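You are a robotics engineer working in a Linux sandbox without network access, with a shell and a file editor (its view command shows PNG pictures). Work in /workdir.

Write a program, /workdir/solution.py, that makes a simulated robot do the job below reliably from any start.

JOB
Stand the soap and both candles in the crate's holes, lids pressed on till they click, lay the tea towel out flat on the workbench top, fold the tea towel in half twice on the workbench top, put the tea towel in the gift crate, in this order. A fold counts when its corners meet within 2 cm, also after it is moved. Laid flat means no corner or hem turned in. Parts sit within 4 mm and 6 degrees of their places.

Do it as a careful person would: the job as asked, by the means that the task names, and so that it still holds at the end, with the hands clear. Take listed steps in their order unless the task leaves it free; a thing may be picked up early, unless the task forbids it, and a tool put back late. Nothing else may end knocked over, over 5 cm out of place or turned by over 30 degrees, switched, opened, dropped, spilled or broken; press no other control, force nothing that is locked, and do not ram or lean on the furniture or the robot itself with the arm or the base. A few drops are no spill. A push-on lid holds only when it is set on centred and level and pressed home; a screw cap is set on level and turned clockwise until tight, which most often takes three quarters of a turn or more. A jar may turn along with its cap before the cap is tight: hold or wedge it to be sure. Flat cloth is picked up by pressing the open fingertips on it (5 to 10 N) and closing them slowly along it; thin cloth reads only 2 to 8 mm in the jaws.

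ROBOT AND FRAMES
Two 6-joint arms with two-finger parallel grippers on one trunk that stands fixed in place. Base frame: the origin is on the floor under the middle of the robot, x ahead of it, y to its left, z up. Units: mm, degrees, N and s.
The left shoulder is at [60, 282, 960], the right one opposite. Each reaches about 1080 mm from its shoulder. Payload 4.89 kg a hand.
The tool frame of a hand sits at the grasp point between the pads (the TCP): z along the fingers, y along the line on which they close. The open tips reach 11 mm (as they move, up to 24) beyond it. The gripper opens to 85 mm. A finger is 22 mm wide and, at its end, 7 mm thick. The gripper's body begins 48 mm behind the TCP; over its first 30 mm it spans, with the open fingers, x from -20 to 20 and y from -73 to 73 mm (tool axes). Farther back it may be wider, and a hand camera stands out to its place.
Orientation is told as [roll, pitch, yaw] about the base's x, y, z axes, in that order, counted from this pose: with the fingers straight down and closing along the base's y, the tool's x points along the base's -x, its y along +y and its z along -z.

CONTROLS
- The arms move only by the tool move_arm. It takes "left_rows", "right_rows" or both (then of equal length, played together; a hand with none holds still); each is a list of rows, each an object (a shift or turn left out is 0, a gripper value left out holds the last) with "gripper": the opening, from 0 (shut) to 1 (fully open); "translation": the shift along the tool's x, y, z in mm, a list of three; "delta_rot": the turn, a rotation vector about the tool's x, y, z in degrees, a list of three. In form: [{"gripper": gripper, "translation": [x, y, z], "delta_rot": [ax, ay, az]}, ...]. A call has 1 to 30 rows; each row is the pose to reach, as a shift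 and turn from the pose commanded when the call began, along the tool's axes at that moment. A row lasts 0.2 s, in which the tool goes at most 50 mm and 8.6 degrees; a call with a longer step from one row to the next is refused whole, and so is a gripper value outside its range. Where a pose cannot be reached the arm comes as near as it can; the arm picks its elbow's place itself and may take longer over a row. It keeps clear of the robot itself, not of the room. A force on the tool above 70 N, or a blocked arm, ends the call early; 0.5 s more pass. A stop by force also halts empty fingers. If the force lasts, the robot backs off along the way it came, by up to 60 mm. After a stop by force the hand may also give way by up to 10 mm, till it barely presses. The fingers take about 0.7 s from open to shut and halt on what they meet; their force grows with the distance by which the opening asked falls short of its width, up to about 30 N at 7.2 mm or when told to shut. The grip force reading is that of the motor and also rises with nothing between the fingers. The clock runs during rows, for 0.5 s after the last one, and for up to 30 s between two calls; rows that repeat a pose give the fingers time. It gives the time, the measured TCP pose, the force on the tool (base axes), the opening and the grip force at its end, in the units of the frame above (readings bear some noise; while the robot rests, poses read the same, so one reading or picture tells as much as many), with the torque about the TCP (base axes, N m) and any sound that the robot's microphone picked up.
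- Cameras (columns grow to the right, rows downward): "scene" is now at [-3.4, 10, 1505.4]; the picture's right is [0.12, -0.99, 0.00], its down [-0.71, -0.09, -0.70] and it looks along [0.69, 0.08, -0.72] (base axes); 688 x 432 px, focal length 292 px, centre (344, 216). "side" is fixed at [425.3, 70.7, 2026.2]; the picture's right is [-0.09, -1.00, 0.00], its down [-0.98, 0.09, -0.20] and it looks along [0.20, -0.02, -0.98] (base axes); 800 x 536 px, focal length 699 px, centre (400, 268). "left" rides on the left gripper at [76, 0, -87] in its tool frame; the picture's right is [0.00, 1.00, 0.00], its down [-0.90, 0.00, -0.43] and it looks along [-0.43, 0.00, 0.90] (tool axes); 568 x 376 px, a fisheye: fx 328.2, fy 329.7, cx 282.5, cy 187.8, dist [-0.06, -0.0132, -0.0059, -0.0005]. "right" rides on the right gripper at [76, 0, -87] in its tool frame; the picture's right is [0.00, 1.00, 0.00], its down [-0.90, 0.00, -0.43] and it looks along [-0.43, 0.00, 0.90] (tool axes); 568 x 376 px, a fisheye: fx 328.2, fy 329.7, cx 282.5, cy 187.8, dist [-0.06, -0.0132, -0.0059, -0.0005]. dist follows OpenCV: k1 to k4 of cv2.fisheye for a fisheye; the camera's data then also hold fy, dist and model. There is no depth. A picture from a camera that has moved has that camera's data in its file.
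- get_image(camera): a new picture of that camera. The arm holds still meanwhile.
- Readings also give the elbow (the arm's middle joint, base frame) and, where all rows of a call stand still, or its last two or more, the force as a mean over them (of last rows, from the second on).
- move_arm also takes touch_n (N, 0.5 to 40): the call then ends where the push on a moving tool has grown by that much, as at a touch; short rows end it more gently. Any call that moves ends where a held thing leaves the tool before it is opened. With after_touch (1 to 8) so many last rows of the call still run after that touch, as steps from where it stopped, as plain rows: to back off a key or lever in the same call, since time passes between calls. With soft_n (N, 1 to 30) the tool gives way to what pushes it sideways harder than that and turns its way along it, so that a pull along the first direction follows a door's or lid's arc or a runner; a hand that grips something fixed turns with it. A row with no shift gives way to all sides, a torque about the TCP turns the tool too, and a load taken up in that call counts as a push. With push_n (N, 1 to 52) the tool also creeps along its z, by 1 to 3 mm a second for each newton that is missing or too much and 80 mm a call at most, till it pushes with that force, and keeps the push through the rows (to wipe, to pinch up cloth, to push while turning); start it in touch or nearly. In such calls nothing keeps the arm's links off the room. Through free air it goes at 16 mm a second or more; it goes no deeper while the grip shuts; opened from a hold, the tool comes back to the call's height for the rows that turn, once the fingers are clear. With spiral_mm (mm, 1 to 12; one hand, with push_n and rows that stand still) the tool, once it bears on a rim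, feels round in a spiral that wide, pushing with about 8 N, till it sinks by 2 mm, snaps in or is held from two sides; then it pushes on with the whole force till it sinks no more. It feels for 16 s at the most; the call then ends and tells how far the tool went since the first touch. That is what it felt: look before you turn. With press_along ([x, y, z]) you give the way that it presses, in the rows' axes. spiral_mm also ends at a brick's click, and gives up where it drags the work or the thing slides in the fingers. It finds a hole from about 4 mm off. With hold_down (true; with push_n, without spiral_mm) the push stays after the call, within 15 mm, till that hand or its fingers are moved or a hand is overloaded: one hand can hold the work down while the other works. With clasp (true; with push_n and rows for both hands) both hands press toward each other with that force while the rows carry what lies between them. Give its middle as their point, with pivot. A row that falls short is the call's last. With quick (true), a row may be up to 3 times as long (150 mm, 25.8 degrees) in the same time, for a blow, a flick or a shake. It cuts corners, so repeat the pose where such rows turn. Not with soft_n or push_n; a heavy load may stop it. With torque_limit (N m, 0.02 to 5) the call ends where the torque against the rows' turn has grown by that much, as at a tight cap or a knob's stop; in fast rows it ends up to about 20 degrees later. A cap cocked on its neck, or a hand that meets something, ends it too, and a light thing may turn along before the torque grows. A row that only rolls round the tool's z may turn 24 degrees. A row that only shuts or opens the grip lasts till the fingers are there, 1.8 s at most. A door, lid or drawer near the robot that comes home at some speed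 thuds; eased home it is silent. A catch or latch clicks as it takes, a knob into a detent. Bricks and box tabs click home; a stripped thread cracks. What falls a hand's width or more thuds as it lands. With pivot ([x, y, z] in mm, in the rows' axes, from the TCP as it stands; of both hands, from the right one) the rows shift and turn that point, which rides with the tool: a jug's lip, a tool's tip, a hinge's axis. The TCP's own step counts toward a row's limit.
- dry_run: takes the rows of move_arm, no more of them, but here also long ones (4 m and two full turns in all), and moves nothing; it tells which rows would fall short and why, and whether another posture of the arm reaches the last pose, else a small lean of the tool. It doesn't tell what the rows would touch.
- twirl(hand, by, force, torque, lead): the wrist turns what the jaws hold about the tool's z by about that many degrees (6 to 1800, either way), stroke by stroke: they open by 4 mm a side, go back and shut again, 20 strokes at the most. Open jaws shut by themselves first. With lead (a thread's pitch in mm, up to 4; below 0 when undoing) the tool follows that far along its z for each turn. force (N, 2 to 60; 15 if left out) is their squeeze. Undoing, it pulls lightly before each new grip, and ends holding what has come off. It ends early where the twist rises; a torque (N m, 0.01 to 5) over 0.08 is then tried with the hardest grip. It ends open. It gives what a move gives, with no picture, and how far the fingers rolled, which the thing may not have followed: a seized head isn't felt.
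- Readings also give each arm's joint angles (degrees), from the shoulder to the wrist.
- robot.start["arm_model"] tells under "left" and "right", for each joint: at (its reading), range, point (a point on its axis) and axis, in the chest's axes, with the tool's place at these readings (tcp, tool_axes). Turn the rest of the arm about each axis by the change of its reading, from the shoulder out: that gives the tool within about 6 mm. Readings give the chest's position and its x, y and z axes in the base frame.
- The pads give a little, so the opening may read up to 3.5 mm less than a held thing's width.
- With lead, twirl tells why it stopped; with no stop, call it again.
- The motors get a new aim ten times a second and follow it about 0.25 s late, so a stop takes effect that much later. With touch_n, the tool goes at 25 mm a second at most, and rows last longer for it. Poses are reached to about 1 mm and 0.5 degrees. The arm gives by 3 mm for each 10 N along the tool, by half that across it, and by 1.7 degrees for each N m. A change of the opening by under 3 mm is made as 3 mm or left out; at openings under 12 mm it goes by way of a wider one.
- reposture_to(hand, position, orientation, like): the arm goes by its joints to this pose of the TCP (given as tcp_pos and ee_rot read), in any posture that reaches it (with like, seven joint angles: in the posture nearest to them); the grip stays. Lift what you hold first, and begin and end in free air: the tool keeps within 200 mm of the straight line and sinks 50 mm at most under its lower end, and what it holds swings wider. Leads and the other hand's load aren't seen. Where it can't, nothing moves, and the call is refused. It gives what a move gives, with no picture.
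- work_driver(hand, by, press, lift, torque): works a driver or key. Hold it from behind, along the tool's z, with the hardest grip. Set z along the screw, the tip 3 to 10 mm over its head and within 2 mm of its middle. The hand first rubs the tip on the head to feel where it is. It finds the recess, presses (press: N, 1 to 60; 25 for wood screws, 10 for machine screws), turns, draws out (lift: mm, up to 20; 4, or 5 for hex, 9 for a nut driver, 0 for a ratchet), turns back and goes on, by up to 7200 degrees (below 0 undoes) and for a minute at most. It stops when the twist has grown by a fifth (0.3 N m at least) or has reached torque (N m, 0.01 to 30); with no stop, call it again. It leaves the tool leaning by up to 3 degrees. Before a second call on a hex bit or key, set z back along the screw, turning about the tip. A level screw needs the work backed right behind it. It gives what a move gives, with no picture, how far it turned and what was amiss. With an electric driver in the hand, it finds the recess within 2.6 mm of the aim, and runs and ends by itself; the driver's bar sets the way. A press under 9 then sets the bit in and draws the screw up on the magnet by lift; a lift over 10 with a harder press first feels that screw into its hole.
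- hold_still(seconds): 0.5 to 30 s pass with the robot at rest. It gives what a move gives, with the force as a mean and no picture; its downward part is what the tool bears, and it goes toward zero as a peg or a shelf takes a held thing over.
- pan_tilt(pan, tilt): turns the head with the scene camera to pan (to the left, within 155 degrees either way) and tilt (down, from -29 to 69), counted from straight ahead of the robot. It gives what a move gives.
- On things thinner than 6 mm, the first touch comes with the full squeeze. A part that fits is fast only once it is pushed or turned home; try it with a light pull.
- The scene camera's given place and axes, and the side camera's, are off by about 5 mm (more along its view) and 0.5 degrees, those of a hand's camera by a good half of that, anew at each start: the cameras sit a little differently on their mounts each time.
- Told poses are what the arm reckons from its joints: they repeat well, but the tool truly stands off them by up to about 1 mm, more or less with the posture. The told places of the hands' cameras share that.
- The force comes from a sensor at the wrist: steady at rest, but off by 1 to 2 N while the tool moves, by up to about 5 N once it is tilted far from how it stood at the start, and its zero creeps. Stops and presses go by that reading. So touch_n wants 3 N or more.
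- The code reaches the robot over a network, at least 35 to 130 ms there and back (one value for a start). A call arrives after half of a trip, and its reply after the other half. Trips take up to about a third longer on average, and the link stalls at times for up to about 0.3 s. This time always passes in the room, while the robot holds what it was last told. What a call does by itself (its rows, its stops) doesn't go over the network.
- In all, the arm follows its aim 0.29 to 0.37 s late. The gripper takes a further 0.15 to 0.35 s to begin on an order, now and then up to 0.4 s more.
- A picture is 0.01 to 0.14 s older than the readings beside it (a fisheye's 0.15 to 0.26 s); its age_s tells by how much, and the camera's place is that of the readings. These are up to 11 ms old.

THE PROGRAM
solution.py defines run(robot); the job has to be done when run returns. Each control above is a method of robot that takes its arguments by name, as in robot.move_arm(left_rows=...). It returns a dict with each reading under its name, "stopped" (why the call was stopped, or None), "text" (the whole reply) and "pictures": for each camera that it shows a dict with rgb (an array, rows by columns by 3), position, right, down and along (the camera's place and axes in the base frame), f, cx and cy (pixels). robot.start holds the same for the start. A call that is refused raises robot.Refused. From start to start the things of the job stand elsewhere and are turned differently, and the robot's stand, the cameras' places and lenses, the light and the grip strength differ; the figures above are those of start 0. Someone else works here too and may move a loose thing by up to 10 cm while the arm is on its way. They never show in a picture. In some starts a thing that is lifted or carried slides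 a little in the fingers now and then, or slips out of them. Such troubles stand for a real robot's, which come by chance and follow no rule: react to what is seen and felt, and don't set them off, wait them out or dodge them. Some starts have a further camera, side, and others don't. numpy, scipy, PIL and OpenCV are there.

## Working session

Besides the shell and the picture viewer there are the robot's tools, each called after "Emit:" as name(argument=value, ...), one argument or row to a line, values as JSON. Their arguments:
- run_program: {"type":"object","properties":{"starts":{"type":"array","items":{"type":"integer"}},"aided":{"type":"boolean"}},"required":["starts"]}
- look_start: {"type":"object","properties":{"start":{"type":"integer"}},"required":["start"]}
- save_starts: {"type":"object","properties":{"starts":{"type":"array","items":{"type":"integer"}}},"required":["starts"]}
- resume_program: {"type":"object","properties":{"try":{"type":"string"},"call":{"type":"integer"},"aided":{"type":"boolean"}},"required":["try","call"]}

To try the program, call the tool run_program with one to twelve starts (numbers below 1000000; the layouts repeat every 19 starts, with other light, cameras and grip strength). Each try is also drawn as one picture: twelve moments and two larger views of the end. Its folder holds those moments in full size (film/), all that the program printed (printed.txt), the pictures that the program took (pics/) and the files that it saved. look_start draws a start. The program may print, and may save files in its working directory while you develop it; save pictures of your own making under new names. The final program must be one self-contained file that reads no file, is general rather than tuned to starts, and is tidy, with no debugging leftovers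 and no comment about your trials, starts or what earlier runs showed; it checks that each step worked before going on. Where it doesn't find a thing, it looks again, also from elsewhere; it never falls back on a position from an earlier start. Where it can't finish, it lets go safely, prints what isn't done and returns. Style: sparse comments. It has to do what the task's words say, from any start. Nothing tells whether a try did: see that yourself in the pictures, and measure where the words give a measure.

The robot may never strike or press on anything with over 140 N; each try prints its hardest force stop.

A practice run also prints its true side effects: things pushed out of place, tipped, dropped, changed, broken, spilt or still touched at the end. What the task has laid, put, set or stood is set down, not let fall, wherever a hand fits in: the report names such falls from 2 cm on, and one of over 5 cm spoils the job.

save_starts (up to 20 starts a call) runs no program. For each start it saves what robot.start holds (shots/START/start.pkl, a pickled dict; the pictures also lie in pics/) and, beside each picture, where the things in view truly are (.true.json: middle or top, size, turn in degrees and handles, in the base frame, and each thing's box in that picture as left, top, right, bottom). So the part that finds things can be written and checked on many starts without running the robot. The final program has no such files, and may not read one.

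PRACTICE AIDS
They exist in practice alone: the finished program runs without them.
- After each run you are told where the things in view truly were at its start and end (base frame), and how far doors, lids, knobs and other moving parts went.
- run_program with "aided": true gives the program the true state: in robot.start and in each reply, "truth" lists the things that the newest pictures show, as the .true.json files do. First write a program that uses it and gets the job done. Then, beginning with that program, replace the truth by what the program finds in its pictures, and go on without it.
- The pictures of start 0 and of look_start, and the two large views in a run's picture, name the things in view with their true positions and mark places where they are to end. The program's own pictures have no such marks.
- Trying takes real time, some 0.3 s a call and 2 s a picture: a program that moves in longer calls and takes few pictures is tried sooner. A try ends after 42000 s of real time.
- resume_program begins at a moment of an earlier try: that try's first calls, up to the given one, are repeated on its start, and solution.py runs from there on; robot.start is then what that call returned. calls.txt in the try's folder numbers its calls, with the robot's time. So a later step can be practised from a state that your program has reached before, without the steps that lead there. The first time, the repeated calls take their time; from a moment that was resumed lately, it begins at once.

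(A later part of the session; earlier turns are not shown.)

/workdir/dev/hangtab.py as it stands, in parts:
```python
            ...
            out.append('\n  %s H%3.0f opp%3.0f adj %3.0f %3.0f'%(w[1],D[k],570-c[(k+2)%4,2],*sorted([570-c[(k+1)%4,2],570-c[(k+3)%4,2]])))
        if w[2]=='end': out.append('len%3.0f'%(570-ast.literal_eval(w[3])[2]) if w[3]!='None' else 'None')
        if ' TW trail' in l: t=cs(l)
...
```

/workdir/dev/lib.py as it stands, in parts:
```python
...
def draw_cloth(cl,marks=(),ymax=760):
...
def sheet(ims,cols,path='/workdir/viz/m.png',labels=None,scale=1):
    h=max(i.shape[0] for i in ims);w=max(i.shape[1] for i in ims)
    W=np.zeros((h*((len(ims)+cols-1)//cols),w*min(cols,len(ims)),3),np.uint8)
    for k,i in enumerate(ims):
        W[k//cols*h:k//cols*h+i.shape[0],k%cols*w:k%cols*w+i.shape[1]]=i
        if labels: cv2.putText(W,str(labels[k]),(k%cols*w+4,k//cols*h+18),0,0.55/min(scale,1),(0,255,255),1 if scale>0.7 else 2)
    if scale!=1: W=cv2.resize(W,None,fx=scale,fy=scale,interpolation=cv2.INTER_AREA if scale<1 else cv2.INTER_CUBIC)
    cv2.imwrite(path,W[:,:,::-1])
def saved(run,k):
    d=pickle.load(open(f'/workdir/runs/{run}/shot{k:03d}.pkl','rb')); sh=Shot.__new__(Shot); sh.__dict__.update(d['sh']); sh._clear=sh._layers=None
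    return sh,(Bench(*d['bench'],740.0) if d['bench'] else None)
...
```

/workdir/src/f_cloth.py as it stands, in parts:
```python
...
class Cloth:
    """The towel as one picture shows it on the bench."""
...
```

```bash
cd /workdir; cat > dev/cv.py <<'EOF'
from lib import *
ims=[];lab=[]
for a in sys.argv[1:]:
    r,s,c=a.split(':'); sh,B=saved('%s_start%s'%(r,s),int(c))
    cl=Cloth(sh,B); ims.append(draw_cloth(cl,ymax=520)[40:440]); lab.append(a)
sheet(ims,3,labels=lab)
EOF
PYTHONPATH=dev:$PYTHONPATH python3 dev/cv.py 070:101:201 070:101:208 070:101:210 070:102:357 070:102:364 070:102:366 070:101:510 070:101:517 070:102:146
```

```text
(no output)
```

View /workdir/viz/m.png

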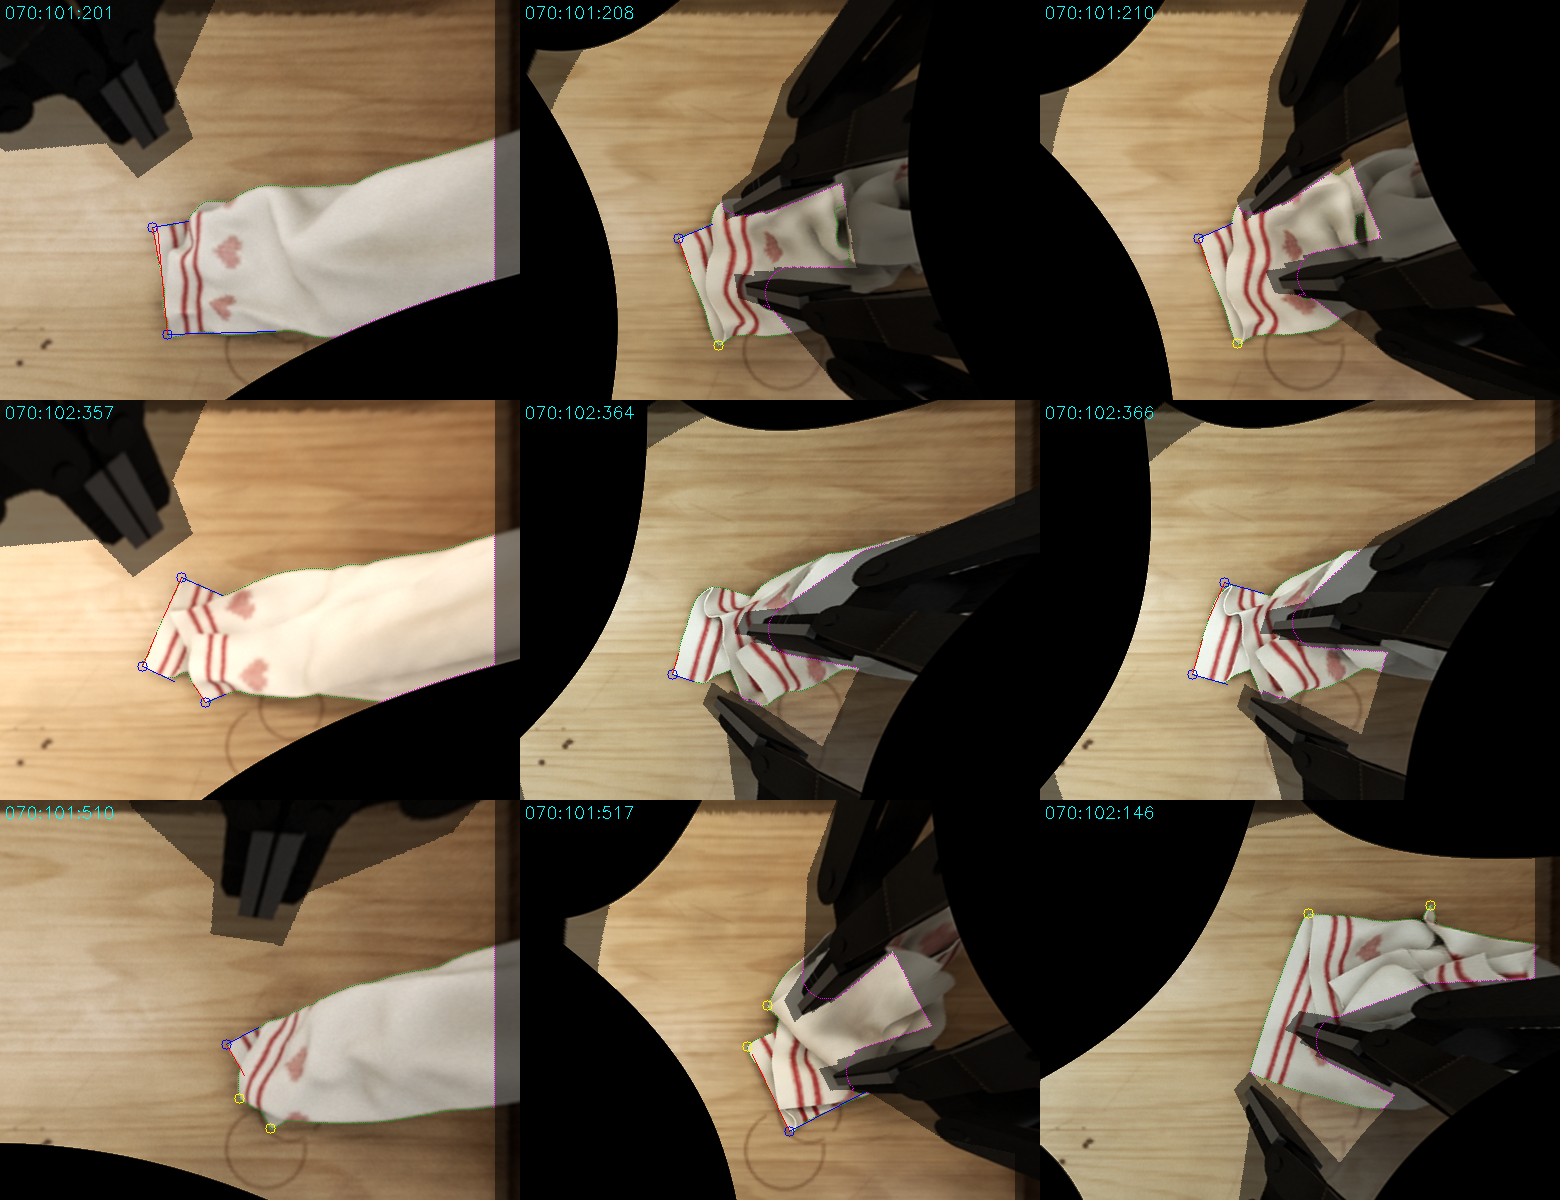

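```bash
cd /workdir; f(){ awk -v a=$2 -v b=$3 '{c=substr($2,2)+0} c>=a&&c<=b' runs/070_start$1/log.txt | cut -c1-210; echo; }; f 97 514 540; f 112 529 580; f 99 284 312; f 99 410 475; grep -c hooked runs/070*/log.txt | tr '\n' ' '
```

```text
1170 c514 TW survey [[16, 94, 4], [18, 564, 9], [340, 568, 1], [342, 94, 1]] 1.0 9.0
1170 c514 frame [14.0, 88.7] [329.5, 479.5, 328.3, 476.9] skew 2.5 stray 3.7 blunt [4.7, 3.2, 2.6, 3.4] hearts [2.0, 3.0, 3.0, 4.0]
1170 c514 line -180 (0, 180) (-10, 10) (36, 35, (-10, 20))
1181 c519 edges 949 1.0
1193 c523 TW pinch [[20, 112, 3], [19, 538, 9], [341, 546, 1], [345, 114, 1]] 0.9 18.0
1195 c524 TROUBLE stopped in row 6 (right hand): the held thing left the tool; the commanded pose is now the measured one
1216 c534 TW survey [[64, 202, 3], [58, 428, 9], [332, 560, 1], [335, 110, 1]] 0.7 33.0
1216 c534 frame [76.7, 135.4] [272.5, 460.6, 282.2, 384.5] skew 2.4 stray 117.3 blunt [30.4, 12.5, 14.0, 47.3] hearts [0.0, 3.0, 16.4, 16.6]
1216 c534 TROUBLE the towel does not lie as it should
1224 c540 TW packed [[64, 202, 3], [58, 428, 9], [332, 560, 1], [335, 110, 1]] 0.7 33.0

1259 c529 TW down [[8, 264, 2], [6, 278, 1], [333, 254, 1], [330, 252, 1]] 0.5 25.0
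1272 c535 TW survey [[9, 266, 2], [7, 280, 1], [333, 252, 1], [330, 252, 1]] 0.5 30.0
1272 c535 frame [7.2, 262.3] [327.2, 237.7, 326.8, 240.9] skew 5.4 stray 5.4 blunt [4.0, 5.6, 2.0, 1.8] hearts [3.2, 3.2, inf, inf]
1282 c539 wiped [[1.3, -0.7, 1.7], [0.0, -0.1, 2.4]] [[2.0, -1.0, 4.0], [1.0, -0.0, 5.0]]
1290 c544 TW survey [[-32, 302, -10], [-26, 316, -19], [289, 302, 1], [286, 300, 1]] 0.5 16.0
1290 c544 edge [1.1, 1.6] 89.6 -1.9
1290 c544 line 90 (0, 0) (0, 0) (0, -10, (0, 0))
1298 c549 edges 1132 0.9
1306 c551 hooked [[1.0, -1.0, 2.0], [-3.0, 0.0, 2.0]]
1316 c555 TW stood [[9, 314, 43], [2, 326, 38], [289, 302, 1], [286, 300, 1]] 0.5 43.0
1318 c557 TW pinch [[20, 312, 40], [17, 326, 35], [289, 302, 1], [286, 300, 1]] 0.5 44.0
1325 c560 slack 5.6 [[0.1, -2.0, 0.3], [0.2, 2.3, 1.2]] [2.8, 2.5]
1325 c561 TW hung [[122, 304, 149], [122, 318, 142], [289, 302, 1], [286, 300, 1]] 0.3 152.0
1329 c563 TW down [[259, 304, 39], [259, 318, 34], [295, 300, 1], [292, 298, 1]] 0.3 47.0
1345 c569 TW survey [[296, 296, 12], [289, 310, 18], [295, 300, 1], [293, 298, 1]] 0.3 22.0
1345 c569 frame [130.9, 300.4] [167.5, 242.3, 165.4, 240.3] skew 5.3 stray 4.1 blunt [5.4, 0.6, 0.5, 2.7] hearts [9.4, 11.4, inf, inf]
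1345 c569 creased 34.0
1345 c569 TROUBLE the towel does not lie as it should
1348 c573 TW survey [[296, 296, 12], [289, 310, 18], [295, 300, 1], [293, 298, 1]] 0.3 22.0
1348 c573 frame [130.3, 300.4] [167.0, 241.4, 164.8, 240.3] skew 5.2 stray 3.8 blunt [5.9, 1.0, 1.6, 2.5] hearts [8.9, 10.6, inf, inf]
1348 c573 TROUBLE the towel does not lie as it should
1356 c579 TW packed [[296, 296, 12], [289, 310, 18], [295, 300, 1], [293, 298, 1]] 0.3 22.0

635 c284 TW survey [[13, 581, 1], [25, 142, 1], [344, 115, 2], [338, 591, 2]] 1.0 14.0
635 c284 frame [12.4, 112.8] [328.1, 481.6, 325.4, 476.5] skew 4.0 stray 11.0 blunt [13.4, 3.5, 0.9, 4.0] hearts [1.4, 2.0, 6.4, 8.1]
646 c288 wiped [[0.6, 0.5, 0.8], [0.9, -1.5, 2.8]] [[1.0, 0.0, 5.0], [1.0, 1.0, 5.0]]
654 c293 TW survey [[-8, 575, 1], [15, 147, 1], [269, 113, 2], [264, 591, 2]] 0.8 41.0
658 c295 take right [265.6, 110.0] True False [-2.9, 2.4]
670 c298 pinched right 42.0 0 20 2.9
674 c300 take left [263.2, 592.4] True False [-0.2, -5.5]
686 c303 pinched left 42.0 0 0 6.8
693 c306 TROUBLE the towel slipped out
693 c307 TW trouble [[28, 466, 1], [206, 243, 76], [179, 198, 328], [319, 382, 1]] 0.4 359.0

941 c410 TW survey [[348, 114, 1], [308, 573, 1], [11, 582, 1], [21, 110, 1]] 1.0 11.0
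941 c410 frame [16.2, 107.3] [327.6, 479.6, 327.9, 480.8] skew 5.5 stray 14.2 blunt [2.6, 3.1, 17.0, 3.6] hearts [3.0, 3.0, 5.4, inf]
945 c412 take right [16.1, 107.3] True True [7.3, 1.7]
947 c414 take right [23.4, 109.0] True False [2.5, 1.7]
954 c417 pinched right 42.0 0 20 2.9
957 c419 take left [9.0, 585.8] True True [3.3, -3.0]
959 c421 take left [12.3, 582.8] True True [-0.2, -0.1]
967 c424 pinched left 42.0 0 0 2.5
978 c428 span 458.3 True [[-0.0, -3.0, 0.0], [-1.0, 3.0, 0.0]] [2.5, 2.5]
979 c429 shake 12
985 c431 span 458.4 True [[-0.0, -3.0, -0.0], [-0.0, 3.0, 0.0]] [2.5, 2.5]
986 c432 shake 12
1014 c442 TW survey [[62, 116, 1], [77, 581, 21], [328, 586, 6], [318, 118, 10]] 0.9 21.0
1023 c446 TW brushed [[60, 117, 1], [57, 595, 10], [323, 590, 5], [317, 118, 9]] 0.9 10.0
1032 c452 TW survey [[60, 117, 1], [66, 588, 19], [323, 590, 5], [318, 118, 9]] 0.9 19.0
1032 c452 frame [52.8, 115.3] [293.1, 479.8, 296.7, 482.8] skew 1.6 stray 6.6 blunt [3.8, 2.8, 0.2, 8.5] hearts [2.2, 2.8, 22.0, 23.1]
1037 c454 take right [55.0, 116.2] True False [6.3, 3.0]
1049 c457 pinched right 42.0 0 20 7.6
1053 c459 take left [61.4, 599.9] True False [7.7, -19.1]
1065 c462 pinched left 42.0 0 0 2.9
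1071 c465 TROUBLE the towel slipped out
1071 c466 TW trouble [[-10, 416, 1], [154, 594, 343], [87, 613, 87], [230, 321, 10]] 0.4 362.0

runs/070_start100/log.txt:0 runs/070_start101/log.txt:0 runs/070_start102/log.txt:0 runs/070_start110/log.txt:0 runs/070_start111/log.txt:0 runs/070_start112/log.txt:1 runs/070_start113/log.txt:0 runs/070_start95/log.txt:0 runs/070_start96/log.txt:2 runs/070_start97/log.txt:0 runs/070_start98/log.txt:1 runs/070_start99/log.txt:0 
```

```bash
cd /workdir; cat > dev/gaptab.py <<'EOF'
import sys,re,glob,ast,numpy as np,collections
T=collections.defaultdict(lambda:[0,0])
for d in sorted(glob.glob('/workdir/runs/0[67][0-9]_start*')):
    if int(d.split('/')[-1][:3])<62: continue
    try: L=open(d+'/log.txt').read().splitlines()
    except: continue
    pend=[]
    for l in L:
        w=l.split()
        if w[2]=='pinched': pend.append((float(w[-1]),w[1],w[3],w[4],w[6]))
        if pend and (w[2] in('span','end') or w[2]=='TROUBLE'):
            bad=w[2]=='TROUBLE' and ('slipped' in l or 'left the tool' in l)
            ok=[p for p in pend if p[0]>=1]
            if ok:
                g=max(ok)[0]; T[int(g)][0]+=1; T[int(g)][1]+=bad
                if bad or g>5.5: print(d[-12:],bad,pend)
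            pend=[]
print(sorted(T.items()))
EOF
python3 dev/gaptab.py; sed -n '302,307p;456,466p' runs/070_start99/calls.txt | cut -c1-200
```

```text
/064_start40 False [(12.8, 'c537', 'left', '55.0', '0'), (4.8, 'c555', 'right', '55.0', '0')]
/064_start41 False [(5.8, 'c266', 'right', '42.0', '0')]
/064_start41 False [(6.7, 'c298', 'left', '42.0', '0')]
/064_start41 True [(7.7, 'c510', 'right', '42.0', '20')]
/064_start41 False [(8.0, 'c524', 'right', '55.0', '0')]
/064_start42 False [(7.6, 'c129', 'left', '55.0', '10')]
/064_start42 True [(6.8, 'c342', 'right', '42.0', '10'), (6.4, 'c349', 'left', '42.0', '0')]
/064_start42 False [(6.0, 'c386', 'left', '42.0', '0')]
/064_start42 False [(6.8, 'c526', 'right', '42.0', '20'), (2.4, 'c533', 'left', '42.0', '0')]
/064_start43 False [(6.1, 'c357', 'right', '42.0', '0')]
/064_start43 False [(6.1, 'c376', 'left', '42.0', '0')]
/064_start43 False [(8.4, 'c517', 'left', '55.0', '0')]
/064_start45 False [(8.7, 'c388', 'right', '42.0', '0')]
/064_start45 False [(6.5, 'c420', 'left', '42.0', '0')]
/064_start45 False [(6.5, 'c477', 'right', '55.0', '0')]
/064_start45 False [(6.8, 'c530', 'left', '42.0', '0')]
/064_start47 False [(6.4, 'c139', 'left', '55.0', '0')]
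/064_start47 False [(8.5, 'c448', 'right', '55.0', '0')]
/064_start47 False [(6.9, 'c546', 'left', '42.0', '0')]
/064_start49 False [(7.1, 'c111', 'right', '55.0', '30'), (4.0, 'c125', 'right', '55.0', '30')]
/064_start49 False [(5.9, 'c156', 'left', '42.0', '0')]
/064_start49 False [(8.4, 'c180', 'left', '42.0', '0')]
/064_start49 False [(11.5, 'c239', 'left', '55.0', '0')]
/064_start49 True [(7.8, 'c368', 'right', '42.0', '30'), (2.5, 'c375', 'left', '42.0', '0')]
/064_start50 False [(6.0, 'c133', 'right', '42.0', '0')]
/064_start50 False [(7.5, 'c312', 'left', '55.0', '0'), (2.4, 'c330', 'right', '42.0', '0')]
/064_start50 False [(2.1, 'c516', 'left', '55.0', '0'), (6.0, 'c534', 'right', '55.0', '0')]
/064_start50 False [(7.5, 'c556', 'right', '42.0', '0')]
/064_start50 False [(5.7, 'c584', 'right', '42.0', '0')]
/064_start50 False [(12.0, 'c605', 'left', '42.0', '0')]
/064_start54 False [(5.7, 'c122', 'right', '42.0', '0')]
/064_start54 False [(6.5, 'c375', 'right', '55.0', '0')]
/064_start54 False [(8.0, 'c397', 'right', '42.0', '0')]
/064_start54 False [(8.0, 'c618', 'right', '55.0', '0')]
/064_start54 False [(6.1, 'c651', 'left', '55.0', '20')]
/064_start55 False [(8.0, 'c262', 'left', '55.0', '0')]
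/064_start55 False [(7.2, 'c329', 'left', '42.0', '10')]
/065_start58 False [(11.6, 'c132', 'left', '42.0', '0')]
/065_start62 False [(6.4, 'c170', 'left', '55.0', '0')]
/065_start63 False [(6.5, 'c110', 'right', '55.0', '20'), (5.1, 'c124', 'right', '42.0', '0')]
/065_start63 False [(6.1, 'c142', 'left', '42.0', '0')]
/065_start67 False [(7.7, 'c205', 'left', '42.0', '0')]
/065_start67 False [(5.6, 'c251', 'right', '55.0', '0')]
/065_start67 False [(6.7, 'c283', 'left', '55.0', '0')]
/065_start67 True [(8.3, 'c470', 'left', '42.0', '0')]
/065_start67 False [(11.2, 'c568', 'right', '42.0', '0')]
/065_start69 False [(7.2, 'c538', 'right', '55.0', '0')]
/065_start69 False [(9.2, 'c573', 'right', '42.0', '0')]
/065_start69 False [(6.4, 'c610', 'right', '42.0', '0')]
/065_start69 True [(6.8, 'c665', 'right', '55.0', '0')]
/065_start69 False [(8.4, 'c683', 'right', '55.0', '0')]
/065_start71 False [(10.8, 'c122', 'left', '42.0', '0')]
/065_start72 False [(7.2, 'c107', 'right', '42.0', '30')]
/065_start72 False [(7.2, 'c134', 'left', '42.0', '0')]
/065_start72 False [(6.5, 'c271', 'right', '42.0', '10')]
/065_start72 False [(8.8, 'c306', 'right', '55.0', '0')]
/065_start72 False [(6.8, 'c344', 'right', '42.0', '0')]
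/065_start72 False [(7.6, 'c380', 'right', '55.0', '0')]
/065_start72 False [(6.0, 'c393', 'right', '55.0', '0')]
/065_start72 False [(8.8, 'c497', 'right', '55.0', '0')]
/065_start72 False [(10.8, 'c537', 'right', '55.0', '0')]
/065_start72 False [(6.0, 'c594', 'left', '55.0', '0')]
/065_start73 False [(6.5, 'c99', 'right', '55.0', '40')]
/065_start74 False [(6.6, 'c132', 'right', '42.0', '40')]
/065_start75 False [(6.8, 'c121', 'right', '55.0', '40')]
/065_start76 False [(6.5, 'c150', 'left', '42.0', '10')]
/065_start76 False [(6.0, 'c200', 'right', '42.0', '0')]
/065_start76 True [(6.5, 'c230', 'right', '42.0', '0')]
/065_start76 False [(6.0, 'c250', 'right', '42.0', '0'), (3.6, 'c262', 'right', '42.0', '10')]
/065_start76 False [(6.5, 'c451', 'right', '42.0', '20')]
/065_start76 False [(7.1, 'c487', 'right', '55.0', '0')]
/065_start76 False [(6.8, 'c560', 'right', '55.0', '0'), (6.5, 'c572', 'right', '55.0', '0')]
/065_start76 False [(5.6, 'c598', 'right', '42.0', '0')]
/065_start76 False [(7.1, 'c685', 'right', '55.0', '0'), (6.8, 'c699', 'right', '42.0', '0')]
/065_start76 False [(6.0, 'c784', 'right', '42.0', '0')]
/068_start72 False [(7.9, 'c307', 'left', '55.0', '0'), (8.4, 'c322', 'right', '42.0', '0')]
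/068_start72 False [(6.8, 'c359', 'right', '55.0', '0')]
/069_start79 False [(5.7, 'c139', 'right', '42.0', '0')]
/069_start79 False [(6.8, 'c217', 'right', '42.0', '30'), (2.4, 'c224', 'left', '42.0', '0')]
/069_start79 False [(8.9, 'c358', 'left', '42.0', '0')]
/069_start79 False [(5.9, 'c425', 'right', '42.0', '30'), (2.4, 'c430', 'left', '42.0', '0')]
/069_start80 False [(6.4, 'c115', 'left', '42.0', '10')]
/069_start81 False [(6.0, 'c173', 'left', '42.0', '0')]
/069_start82 True [(8.2, 'c109', 'right', '55.0', '20'), (7.0, 'c123', 'right', '42.0', '0')]
/069_start82 False [(7.0, 'c479', 'right', '42.0', '0')]
/069_start82 False [(7.0, 'c508', 'right', '42.0', '0')]
/069_start82 False [(7.0, 'c528', 'left', '42.0', '0')]
/069_start82 False [(0.8, 'c550', 'right', '42.0', '10'), (5.9, 'c556', 'right', '42.0', '10')]
/069_start82 False [(9.8, 'c582', 'right', '42.0', '0')]
/069_start82 False [(7.0, 'c600', 'left', '42.0', '0')]
/069_start82 True [(6.6, 'c622', 'left', '55.0', '0')]
/069_start82 False [(7.0, 'c644', 'right', '42.0', '0')]
/069_start82 False [(6.6, 'c678', 'left', '42.0', '0')]
/069_start82 False [(0.0, 'c701', 'right', '42.0', '0'), (8.6, 'c707', 'right', '42.0', '0')]
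/069_start82 False [(7.4, 'c854', 'left', '55.0', '0')]
/069_start82 True [(2.7, 'c945', 'right', '42.0', '20'), (7.4, 'c950', 'left', '42.0', '0')]
/069_start83 False [(6.4, 'c150', 'right', '42.0', '0')]
/069_start84 False [(6.4, 'c312', 'right', '55.0', '30')]
/069_start84 False [(8.8, 'c382', 'right', '55.0', '0')]
/069_start84 False [(7.6, 'c407', 'right', '42.0', '0')]
/069_start85 False [(6.6, 'c155', 'right', '55.0', '0')]
/069_start85 False [(5.6, 'c316', 'right', '42.0', '20'), (2.4, 'c323', 'left', '42.0', '0')]
/069_start85 False [(5.9, 'c686', 'left', '42.0', '0')]
/069_start85 False [(6.6, 'c883', 'left', '42.0', '0')]
/069_start87 False [(7.1, 'c140', 'right', '55.0', '30'), (6.5, 'c154', 'right', '55.0', '40')]
/069_start87 False [(10.5, 'c518', 'right', '55.0', '10')]
/069_start87 True [(7.5, 'c555', 'right', '55.0', '20')]
/069_start87 False [(8.8, 'c571', 'right', '55.0', '20'), (6.8, 'c583', 'right', '55.0', '0')]
/069_start87 False [(8.2, 'c665', 'right', '55.0', '0'), (8.5, 'c677', 'right', '42.0', '0')]
/069_start89 False [(6.0, 'c222', 'right', '42.0', '30'), (2.9, 'c227', 'left', '42.0', '0')]
/069_start89 False [(14.8, 'c413', 'right', '42.0', '0')]
/069_start89 False [(7.9, 'c450', 'right', '42.0', '0')]
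/069_start89 False [(6.5, 'c473', 'right', '42.0', '0')]
/069_start89 False [(6.8, 'c491', 'left', '42.0', '0')]
/069_start89 False [(7.6, 'c544', 'right', '55.0', '0'), (2.4, 'c558', 'right', '42.0', '0')]
/069_start89 False [(6.0, 'c631', 'right', '55.0', '0')]
/069_start89 False [(10.8, 'c667', 'left', '42.0', '0')]
/069_start89 False [(6.8, 'c689', 'right', '42.0', '0')]
/069_start90 False [(8.7, 'c285', 'left', '55.0', '0'), (4.8, 'c305', 'right', '42.0', '0')]
/069_start90 False [(0.0, 'c364', 'right', '42.0', '0'), (5.7, 'c370', 'right', '42.0', '0')]
/069_start90 False [(6.0, 'c406', 'right', '55.0', '0')]
/069_start90 False [(7.2, 'c445', 'right', '42.0', '0')]
/069_start90 False [(0.0, 'c603', 'left', '42.0', '0'), (6.0, 'c609', 'left', '42.0', '0')]
/069_start90 False [(7.2, 'c655', 'right', '42.0', '0')]
/069_start90 False [(0.0, 'c903', 'right', '55.0', '40'), (0.0, 'c913', 'right', '55.0', '40'), (6.0, 'c923', 'right', '55.0', '40')]
/069_start94 False [(5.6, 'c227', 'left', '42.0', '0')]
070_start100 False [(8.1, 'c115', 'right', '55.0', '10')]
070_start100 False [(5.9, 'c310', 'left', '42.0', '0')]
070_start100 False [(6.3, 'c356', 'right', '42.0', '20'), (2.2, 'c361', 'left', '42.0', '0')]
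070_start101 False [(6.0, 'c133', 'right', '55.0', '0')]
070_start101 False [(7.2, 'c251', 'right', '55.0', '0')]
070_start101 False [(8.0, 'c520', 'right', '42.0', '0')]
070_start102 False [(7.2, 'c246', 'right', '42.0', '0')]
070_start102 True [(7.2, 'c303', 'left', '55.0', '0')]
070_start102 False [(8.8, 'c406', 'right', '55.0', '0')]
070_start110 True [(6.0, 'c108', 'right', '42.0', '30')]
070_start111 False [(6.9, 'c143', 'left', '42.0', '20')]
070_start111 False [(7.6, 'c278', 'right', '42.0', '0')]
070_start111 False [(6.4, 'c296', 'left', '42.0', '0')]
070_start111 False [(9.2, 'c431', 'right', '42.0', '0')]
070_start112 False [(6.5, 'c109', 'right', '42.0', '40')]
/070_start95 False [(6.8, 'c155', 'right', '42.0', '0')]
/070_start95 False [(7.5, 'c217', 'right', '42.0', '0')]
/070_start95 False [(6.1, 'c479', 'left', '42.0', '10')]
/070_start97 False [(9.6, 'c129', 'left', '42.0', '10')]
/070_start97 False [(6.4, 'c227', 'right', '42.0', '0')]
/070_start97 False [(8.0, 'c411', 'right', '55.0', '30')]
/070_start99 False [(8.7, 'c115', 'left', '42.0', '0')]
/070_start99 True [(2.9, 'c298', 'right', '42.0', '20'), (6.8, 'c303', 'left', '42.0', '0')]
/070_start99 True [(7.6, 'c457', 'right', '42.0', '20'), (2.9, 'c462', 'left', '42.0', '0')]
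/070_start99 False [(7.6, 'c483', 'right', '42.0', '0')]
/070_start99 True [(7.2, 'c589', 'left', '42.0', '0')]
[(1, [19, 0]), (2, [310, 0]), (3, [29, 0]), (4, [46, 0]), (5, [35, 0]), (6, [63, 6]), (7, [36, 7]), (8, [25, 2]), (9, [4, 0]), (10, [4, 0]), (11, [3, 0]), (12, [2, 0]), (14, [1, 0])]
302 677.2 s move_arm
303 686.0 s move_arm
304 687.7 s move_arm
305 688.9 s move_arm
306 692.7 s move_arm
307 692.9 s get_image
456 1040.1 s move_arm
457 1048.8 s move_arm
458 1052.8 s move_arm
459 1052.9 s get_image
460 1054.9 s move_arm
461 1056.6 s move_arm
462 1065.3 s move_arm
463 1066.5 s move_arm
464 1067.5 s move_arm
465 1071.4 s move_arm
466 1071.5 s get_image
```

```bash
cd /workdir; sed -i "s|        if w\[2\]=='end':|        if w[2]=='line': out.append('FOLD')\n        if w[2]=='end':|" dev/hangtab.py; for r in 065 069; do python3 dev/hangtab.py $r | grep -A1 FOLD | cut -c1-120; done
```

```text
  c114 H 45 opp520 adj 271 400 len524 n2O t22O pl42 pr42 L(12,19) FOLD FOLD FOLD
t59 
  c115 H 35 opp522 adj 272 429 len516 n34O t3O pl42 pl42 L(6,20) FOLD FOLD FOLD
t62 
--
  c145 H 22 opp549 adj 260 455 len564 n80O n94O n66O pl55 pl42 L(17,18) FOLD pr42 
  c278 H 18 opp542 adj 283 435 len534 t0O pl42 pl42 L(2,19) FOLD FOLD FOLD
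t63 
  c131 H 28 opp529 adj 260 431 len550 t5O pl42 pr42 L(12,26) FOLD FOLD FOLD
t67 
--
  c258 H 36 opp501 adj 202 407 len498 n41O n112O n27O pl55 pl42 L(20,59) FOLD pr55 
  c457 H 29 opp528 adj 288 433 len560 t46O pl42 pr42 
--
  c575 H 23 opp502 adj 188 437 len514 n21O t4O pl42 pl42 L(19,92) pr42 pl42 L(8,28) FOLD FOLD FOLD
t69 
--
  c141 H 24 opp525 adj 253 437 len564 t6O pl42 pr42 L(16,21) FOLD pr42 pl42 L(4,20) FOLD pr55 
  c401 H 28 opp517 adj 292 412 len564 t2O pl42 pr42 L(18,21) FOLD FOLD pr55 
  c545 H232 opp301 adj 255 278 len296 t5A pr42 
--
  c111 H 20 opp506 adj 240 415 len564 t4O pl42 pr42 L(19,29) pr42 pl42 L(13,16) FOLD pr42 
  c333 H 19 opp539 adj 244 435 len554 n95O n90O n215A pl55 pl42 L(20,23) FOLD FOLD FOLD
t72 
  c114 H 43 opp524 adj 243 446 len502 n58O t44O pl42 pl42 L(18,23) FOLD FOLD pr42 
  c277 H 19 opp273 adj   9 295 len352 n154A n163A n147A pr55 
--
  c569 H 18 opp554 adj 284 444 len564 n7O n10O n20O pl55 pr42 L(25,129) FOLD FOLD FOLD
t73 
--
  c128 H 22 opp529 adj 268 453 len530 n6O t54O pl42 pl42 L(10,20) FOLD FOLD FOLD
t74 
  c139 H 34 opp500 adj 216 432 len502 t1O pl42 pr42 L(1,21) FOLD FOLD FOLD FOLD
t75 
  c127 H 10 opp526 adj 264 422 len498 t1O pl42 pr42 L(12,22) FOLD FOLD FOLD
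t76 
--
  c269 H 71 opp478 adj 131 460 len522 t34O pl42 pl42 L(35,157) pr42 pl42 L(4,14) FOLD FOLD pr42 
  c457 H  5 opp305 adj  -3 292 len390 n215O n204O n217A pr55 
  c117 H 47 opp520 adj 260 417 len526 t1O pl42 pr42 L(11,19) FOLD FOLD FOLD
t79 
--
  c146 H 23 opp522 adj 177 448 len548 n6O n31O t1O pl42 pl42 L(22,111) pr42 pl42 L(8,14) FOLD FOLD pr42 
  c345 H117 opp478 adj 154 459 len512 t40O pl42 pl42 L(51,194) pr42 pl42 pl42 L(73,152) pr42 pl42 pl42 pl42 L(124,142) p
--
  c589 H 35 opp534 adj 251 446 len564 n44O t9O pl42 pr42 L(14,53) FOLD FOLD FOLD
t80 
--
  c210 H 35 opp527 adj 243 435 len534 n6O t30O pl42 pr42 pl42 L(26,28) FOLD FOLD FOLD
t81 
--
  c162 H 27 opp530 adj 264 434 len560 t29O pl42 pl42 L(19,21) FOLD FOLD FOLD
t82 
  c147 H 28 opp514 adj 255 427 len544 t4O pl42 pr42 L(11,26) FOLD pr42 
  c313 H 13 opp556 adj 321 446 len564 t1O pl42 pr42 L(16,26) FOLD FOLD pr42 
  c485 H 31 opp422 adj  -1 414 len464 n46A t62O pr42 
--
  c157 H 68 opp513 adj 191 479 len546 n48O n46O n25O pl55 pl42 L(26,86) pr42 pl42 L(7,12) pr42 pl42 L(11,14) FOLD FOLD p
  c425 H111 opp476 adj 162 445 len490 t33A pr42 
--
  c549 H 23 opp523 adj 233 428 len524 t1O pl42 pl42 L(23,74) pr42 pl42 L(10,16) FOLD FOLD pr42 
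  c759 H 31 opp263 adj -13 285 len346 n119A n118A n126A pr55 
--
  c119 H 35 opp531 adj 233 447 len498 n18O n17O n22O pl55 pl42 L(23,40) FOLD pr55 
  c319 H175 opp368 adj 185 347 len378 t2O pr42 
--
  c445 H 31 opp524 adj 240 421 len506 t78O pl42 pl42 L(15,32) FOLD pr42 
  c561 H 37 opp277 adj  37 269 len342 n168O n160O n172O pr55 
--
  c162 H 34 opp478 adj 170 434 len520 n39O t2O pl42 pl42 L(19,113) pr42 pl42 L(10,14) pr42 pl42 pr42 pl42 L(16,17) FOLD 
  c476 H 32 opp530 adj 281 436 len564 t3O pl42 pr55 L(18,22) FOLD FOLD pr42 
  c642 H 31 opp531 adj 280 435 len482 t5O pr42 
  c666 H 36 opp545 adj 271 447 len564 n61O t4O pl42 pr42 L(19,29) FOLD FOLD pr42 
  c870 H 11 opp518 adj 286 429 len532 t77O pl42 pr42 L(38,112) pr42 pl42 L(10,14) FOLD pr42 pl42 L(16,24)
t87 
--
  c229 H 26 opp533 adj 258 432 len532 n32O t2O pl42 pl42 L(19,19) FOLD FOLD FOLD pl55 pr55 
  c488 H 48 opp105 adj 113 113 len276 n1114A n1119A n1099A pr55 
--
  c746 H 34 opp536 adj 222 452 len542 n3O n4O n23O pl55 pr42 L(29,67) pr42 pl42 pr42 pl42 L(14,20) FOLD FOLD
t89 
  c114 H 31 opp521 adj 250 432 len516 n57O n61O n58O pl55 pl42 L(22,31) pr42 pl42 L(7,17) FOLD FOLD pr42 
  c419 H100 opp111 adj  84 148 len262 n196A n226A n2A pr42 
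--
  c114 H 22 opp519 adj 267 405 len524 t2O pl42 pr42 L(11,20) FOLD FOLD FOLD pl55 pr42 
  c312 H 50 opp268 adj  29 246 len316 n85O n93O n108O pr55 
--
  c216 H 34 opp521 adj 289 431 len564 t9O pl42 pl42 L(1,18) FOLD pr42 
  c392 H 37 opp526 adj 276 429 len542 t2O pl42 pr42 L(10,24) FOLD FOLD pr42 
  c564 H113 opp470 adj 157 442 len484 t31O pr42 
  c594 H 16 opp537 adj 293 428 len564 t2O pl42 pr42 L(12,24) FOLD FOLD FOLD
```

```bash
cd /workdir; cat > dev/hangstat.py <<'EOF'
import sys,re,glob,ast,numpy as np,collections
def cs(l): return np.array(ast.literal_eval(l[l.index('[['):l.index(']]')+2]),float)
E=[]
for d in sorted(glob.glob('/workdir/runs/0[67][0-9]_start*')):
    if int(d.split('/')[-1][:3]) not in (64,65,69,70): continue
    L=open(d+'/log.txt').read().splitlines(); e=None
    for l in L:
        w=l.split(' ',3)+['']
        if ' TW hang' in l:
            if e and 'end' not in e: e['end']='hang'; e['dt']=int(w[0])-e['t']
            c=cs(l); D=np.linalg.norm(c-[175,330,570],axis=1)
            n=dict(t=int(w[0]),H=D.min(),len=478,hand=None,true=None)
            if e and e['end']=='hang': e['next']=n
            e=n; E.append(e)
        if not e or 'end' in e: continue
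        if w[2]=='end' and w[3]!='None': e['len']=570-ast.literal_eval(w[3])[2]
        if w[2]=='lowest': e['true']='True' in l; e['run']=float(l.split()[-1])
        if w[2]=='pinched' and not e['hand']: e['hand']=w[3][0]
        if w[2]=='span' and 'span' not in e: e['span']=float(w[3].split()[0])
        if w[2]=='line': e['end']='flat'; e['dt']=int(w[0])-e['t']
for lo,hi in ((0,420),(420,490),(490,505),(505,517),(517,530),(530,545),(545,600)):
    S=[e for e in E if lo<e['len']<=hi and 'end' in e]
    l=[e for e in S if e['hand']=='l']; r=[e for e in S if e['hand']!='l']
    print(lo,hi,'left n',len(l),'flat',sum(e['end']=='flat' for e in l),'dt %.0f'%np.mean([e['dt'] for e in l] or [0]),'| right n',len(r),'dt %.0f'%np.mean([e['dt'] for e in r] or [0]),'next',sorted(int(e['next']['len']) for e in r if 'next' in e))
for lo,hi in ((0,470),(470,500),(500,520),(520,540),(540,700)):
    l=[e for e in E if 'end' in e and e['hand']=='l' and lo<e.get('span',-1)<=hi]
    print('span',lo,hi,len(l),sum(e['end']=='flat' for e in l),'dt %.0f'%np.mean([e['dt'] for e in l] or [0]))
EOF
python3 dev/hangstat.py
```

```text
0 420 left n 0 flat 0 dt 0 | right n 52 dt 94 next [212, 220, 234, 272, 296, 300, 300, 300, 308, 314, 318, 326, 326, 332, 334, 338, 342, 344, 354, 356, 360, 360, 362, 376, 380, 382, 386, 448, 466, 478, 480, 480, 480, 484, 486, 488, 494, 516, 520, 530, 542, 546, 546, 548, 554, 558, 560, 560, 562, 564, 564, 564]
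420 490 left n 6 flat 1 dt 212 | right n 33 dt 82 next [476, 480, 484, 484, 494, 504, 504, 504, 506, 506, 506, 508, 508, 514, 520, 522, 522, 530, 532, 532, 534, 534, 536, 542, 544, 548, 560, 564, 564, 564, 564, 564, 564]
490 505 left n 15 flat 7 dt 206 | right n 3 dt 102 next [506, 508, 516]
505 517 left n 19 flat 7 dt 260 | right n 9 dt 92 next [310, 484, 498, 516, 520, 524, 526, 534, 536]
517 530 left n 26 flat 14 dt 223 | right n 1 dt 73 next [528]
530 545 left n 21 flat 15 dt 215 | right n 0 dt 0 next []
545 600 left n 32 flat 25 dt 204 | right n 3 dt 76 next [466, 518, 528]
span 0 470 18 5 dt 233
span 470 500 22 8 dt 242
span 500 520 6 4 dt 242
span 520 540 30 18 dt 228
span 540 700 41 34 dt 197
```

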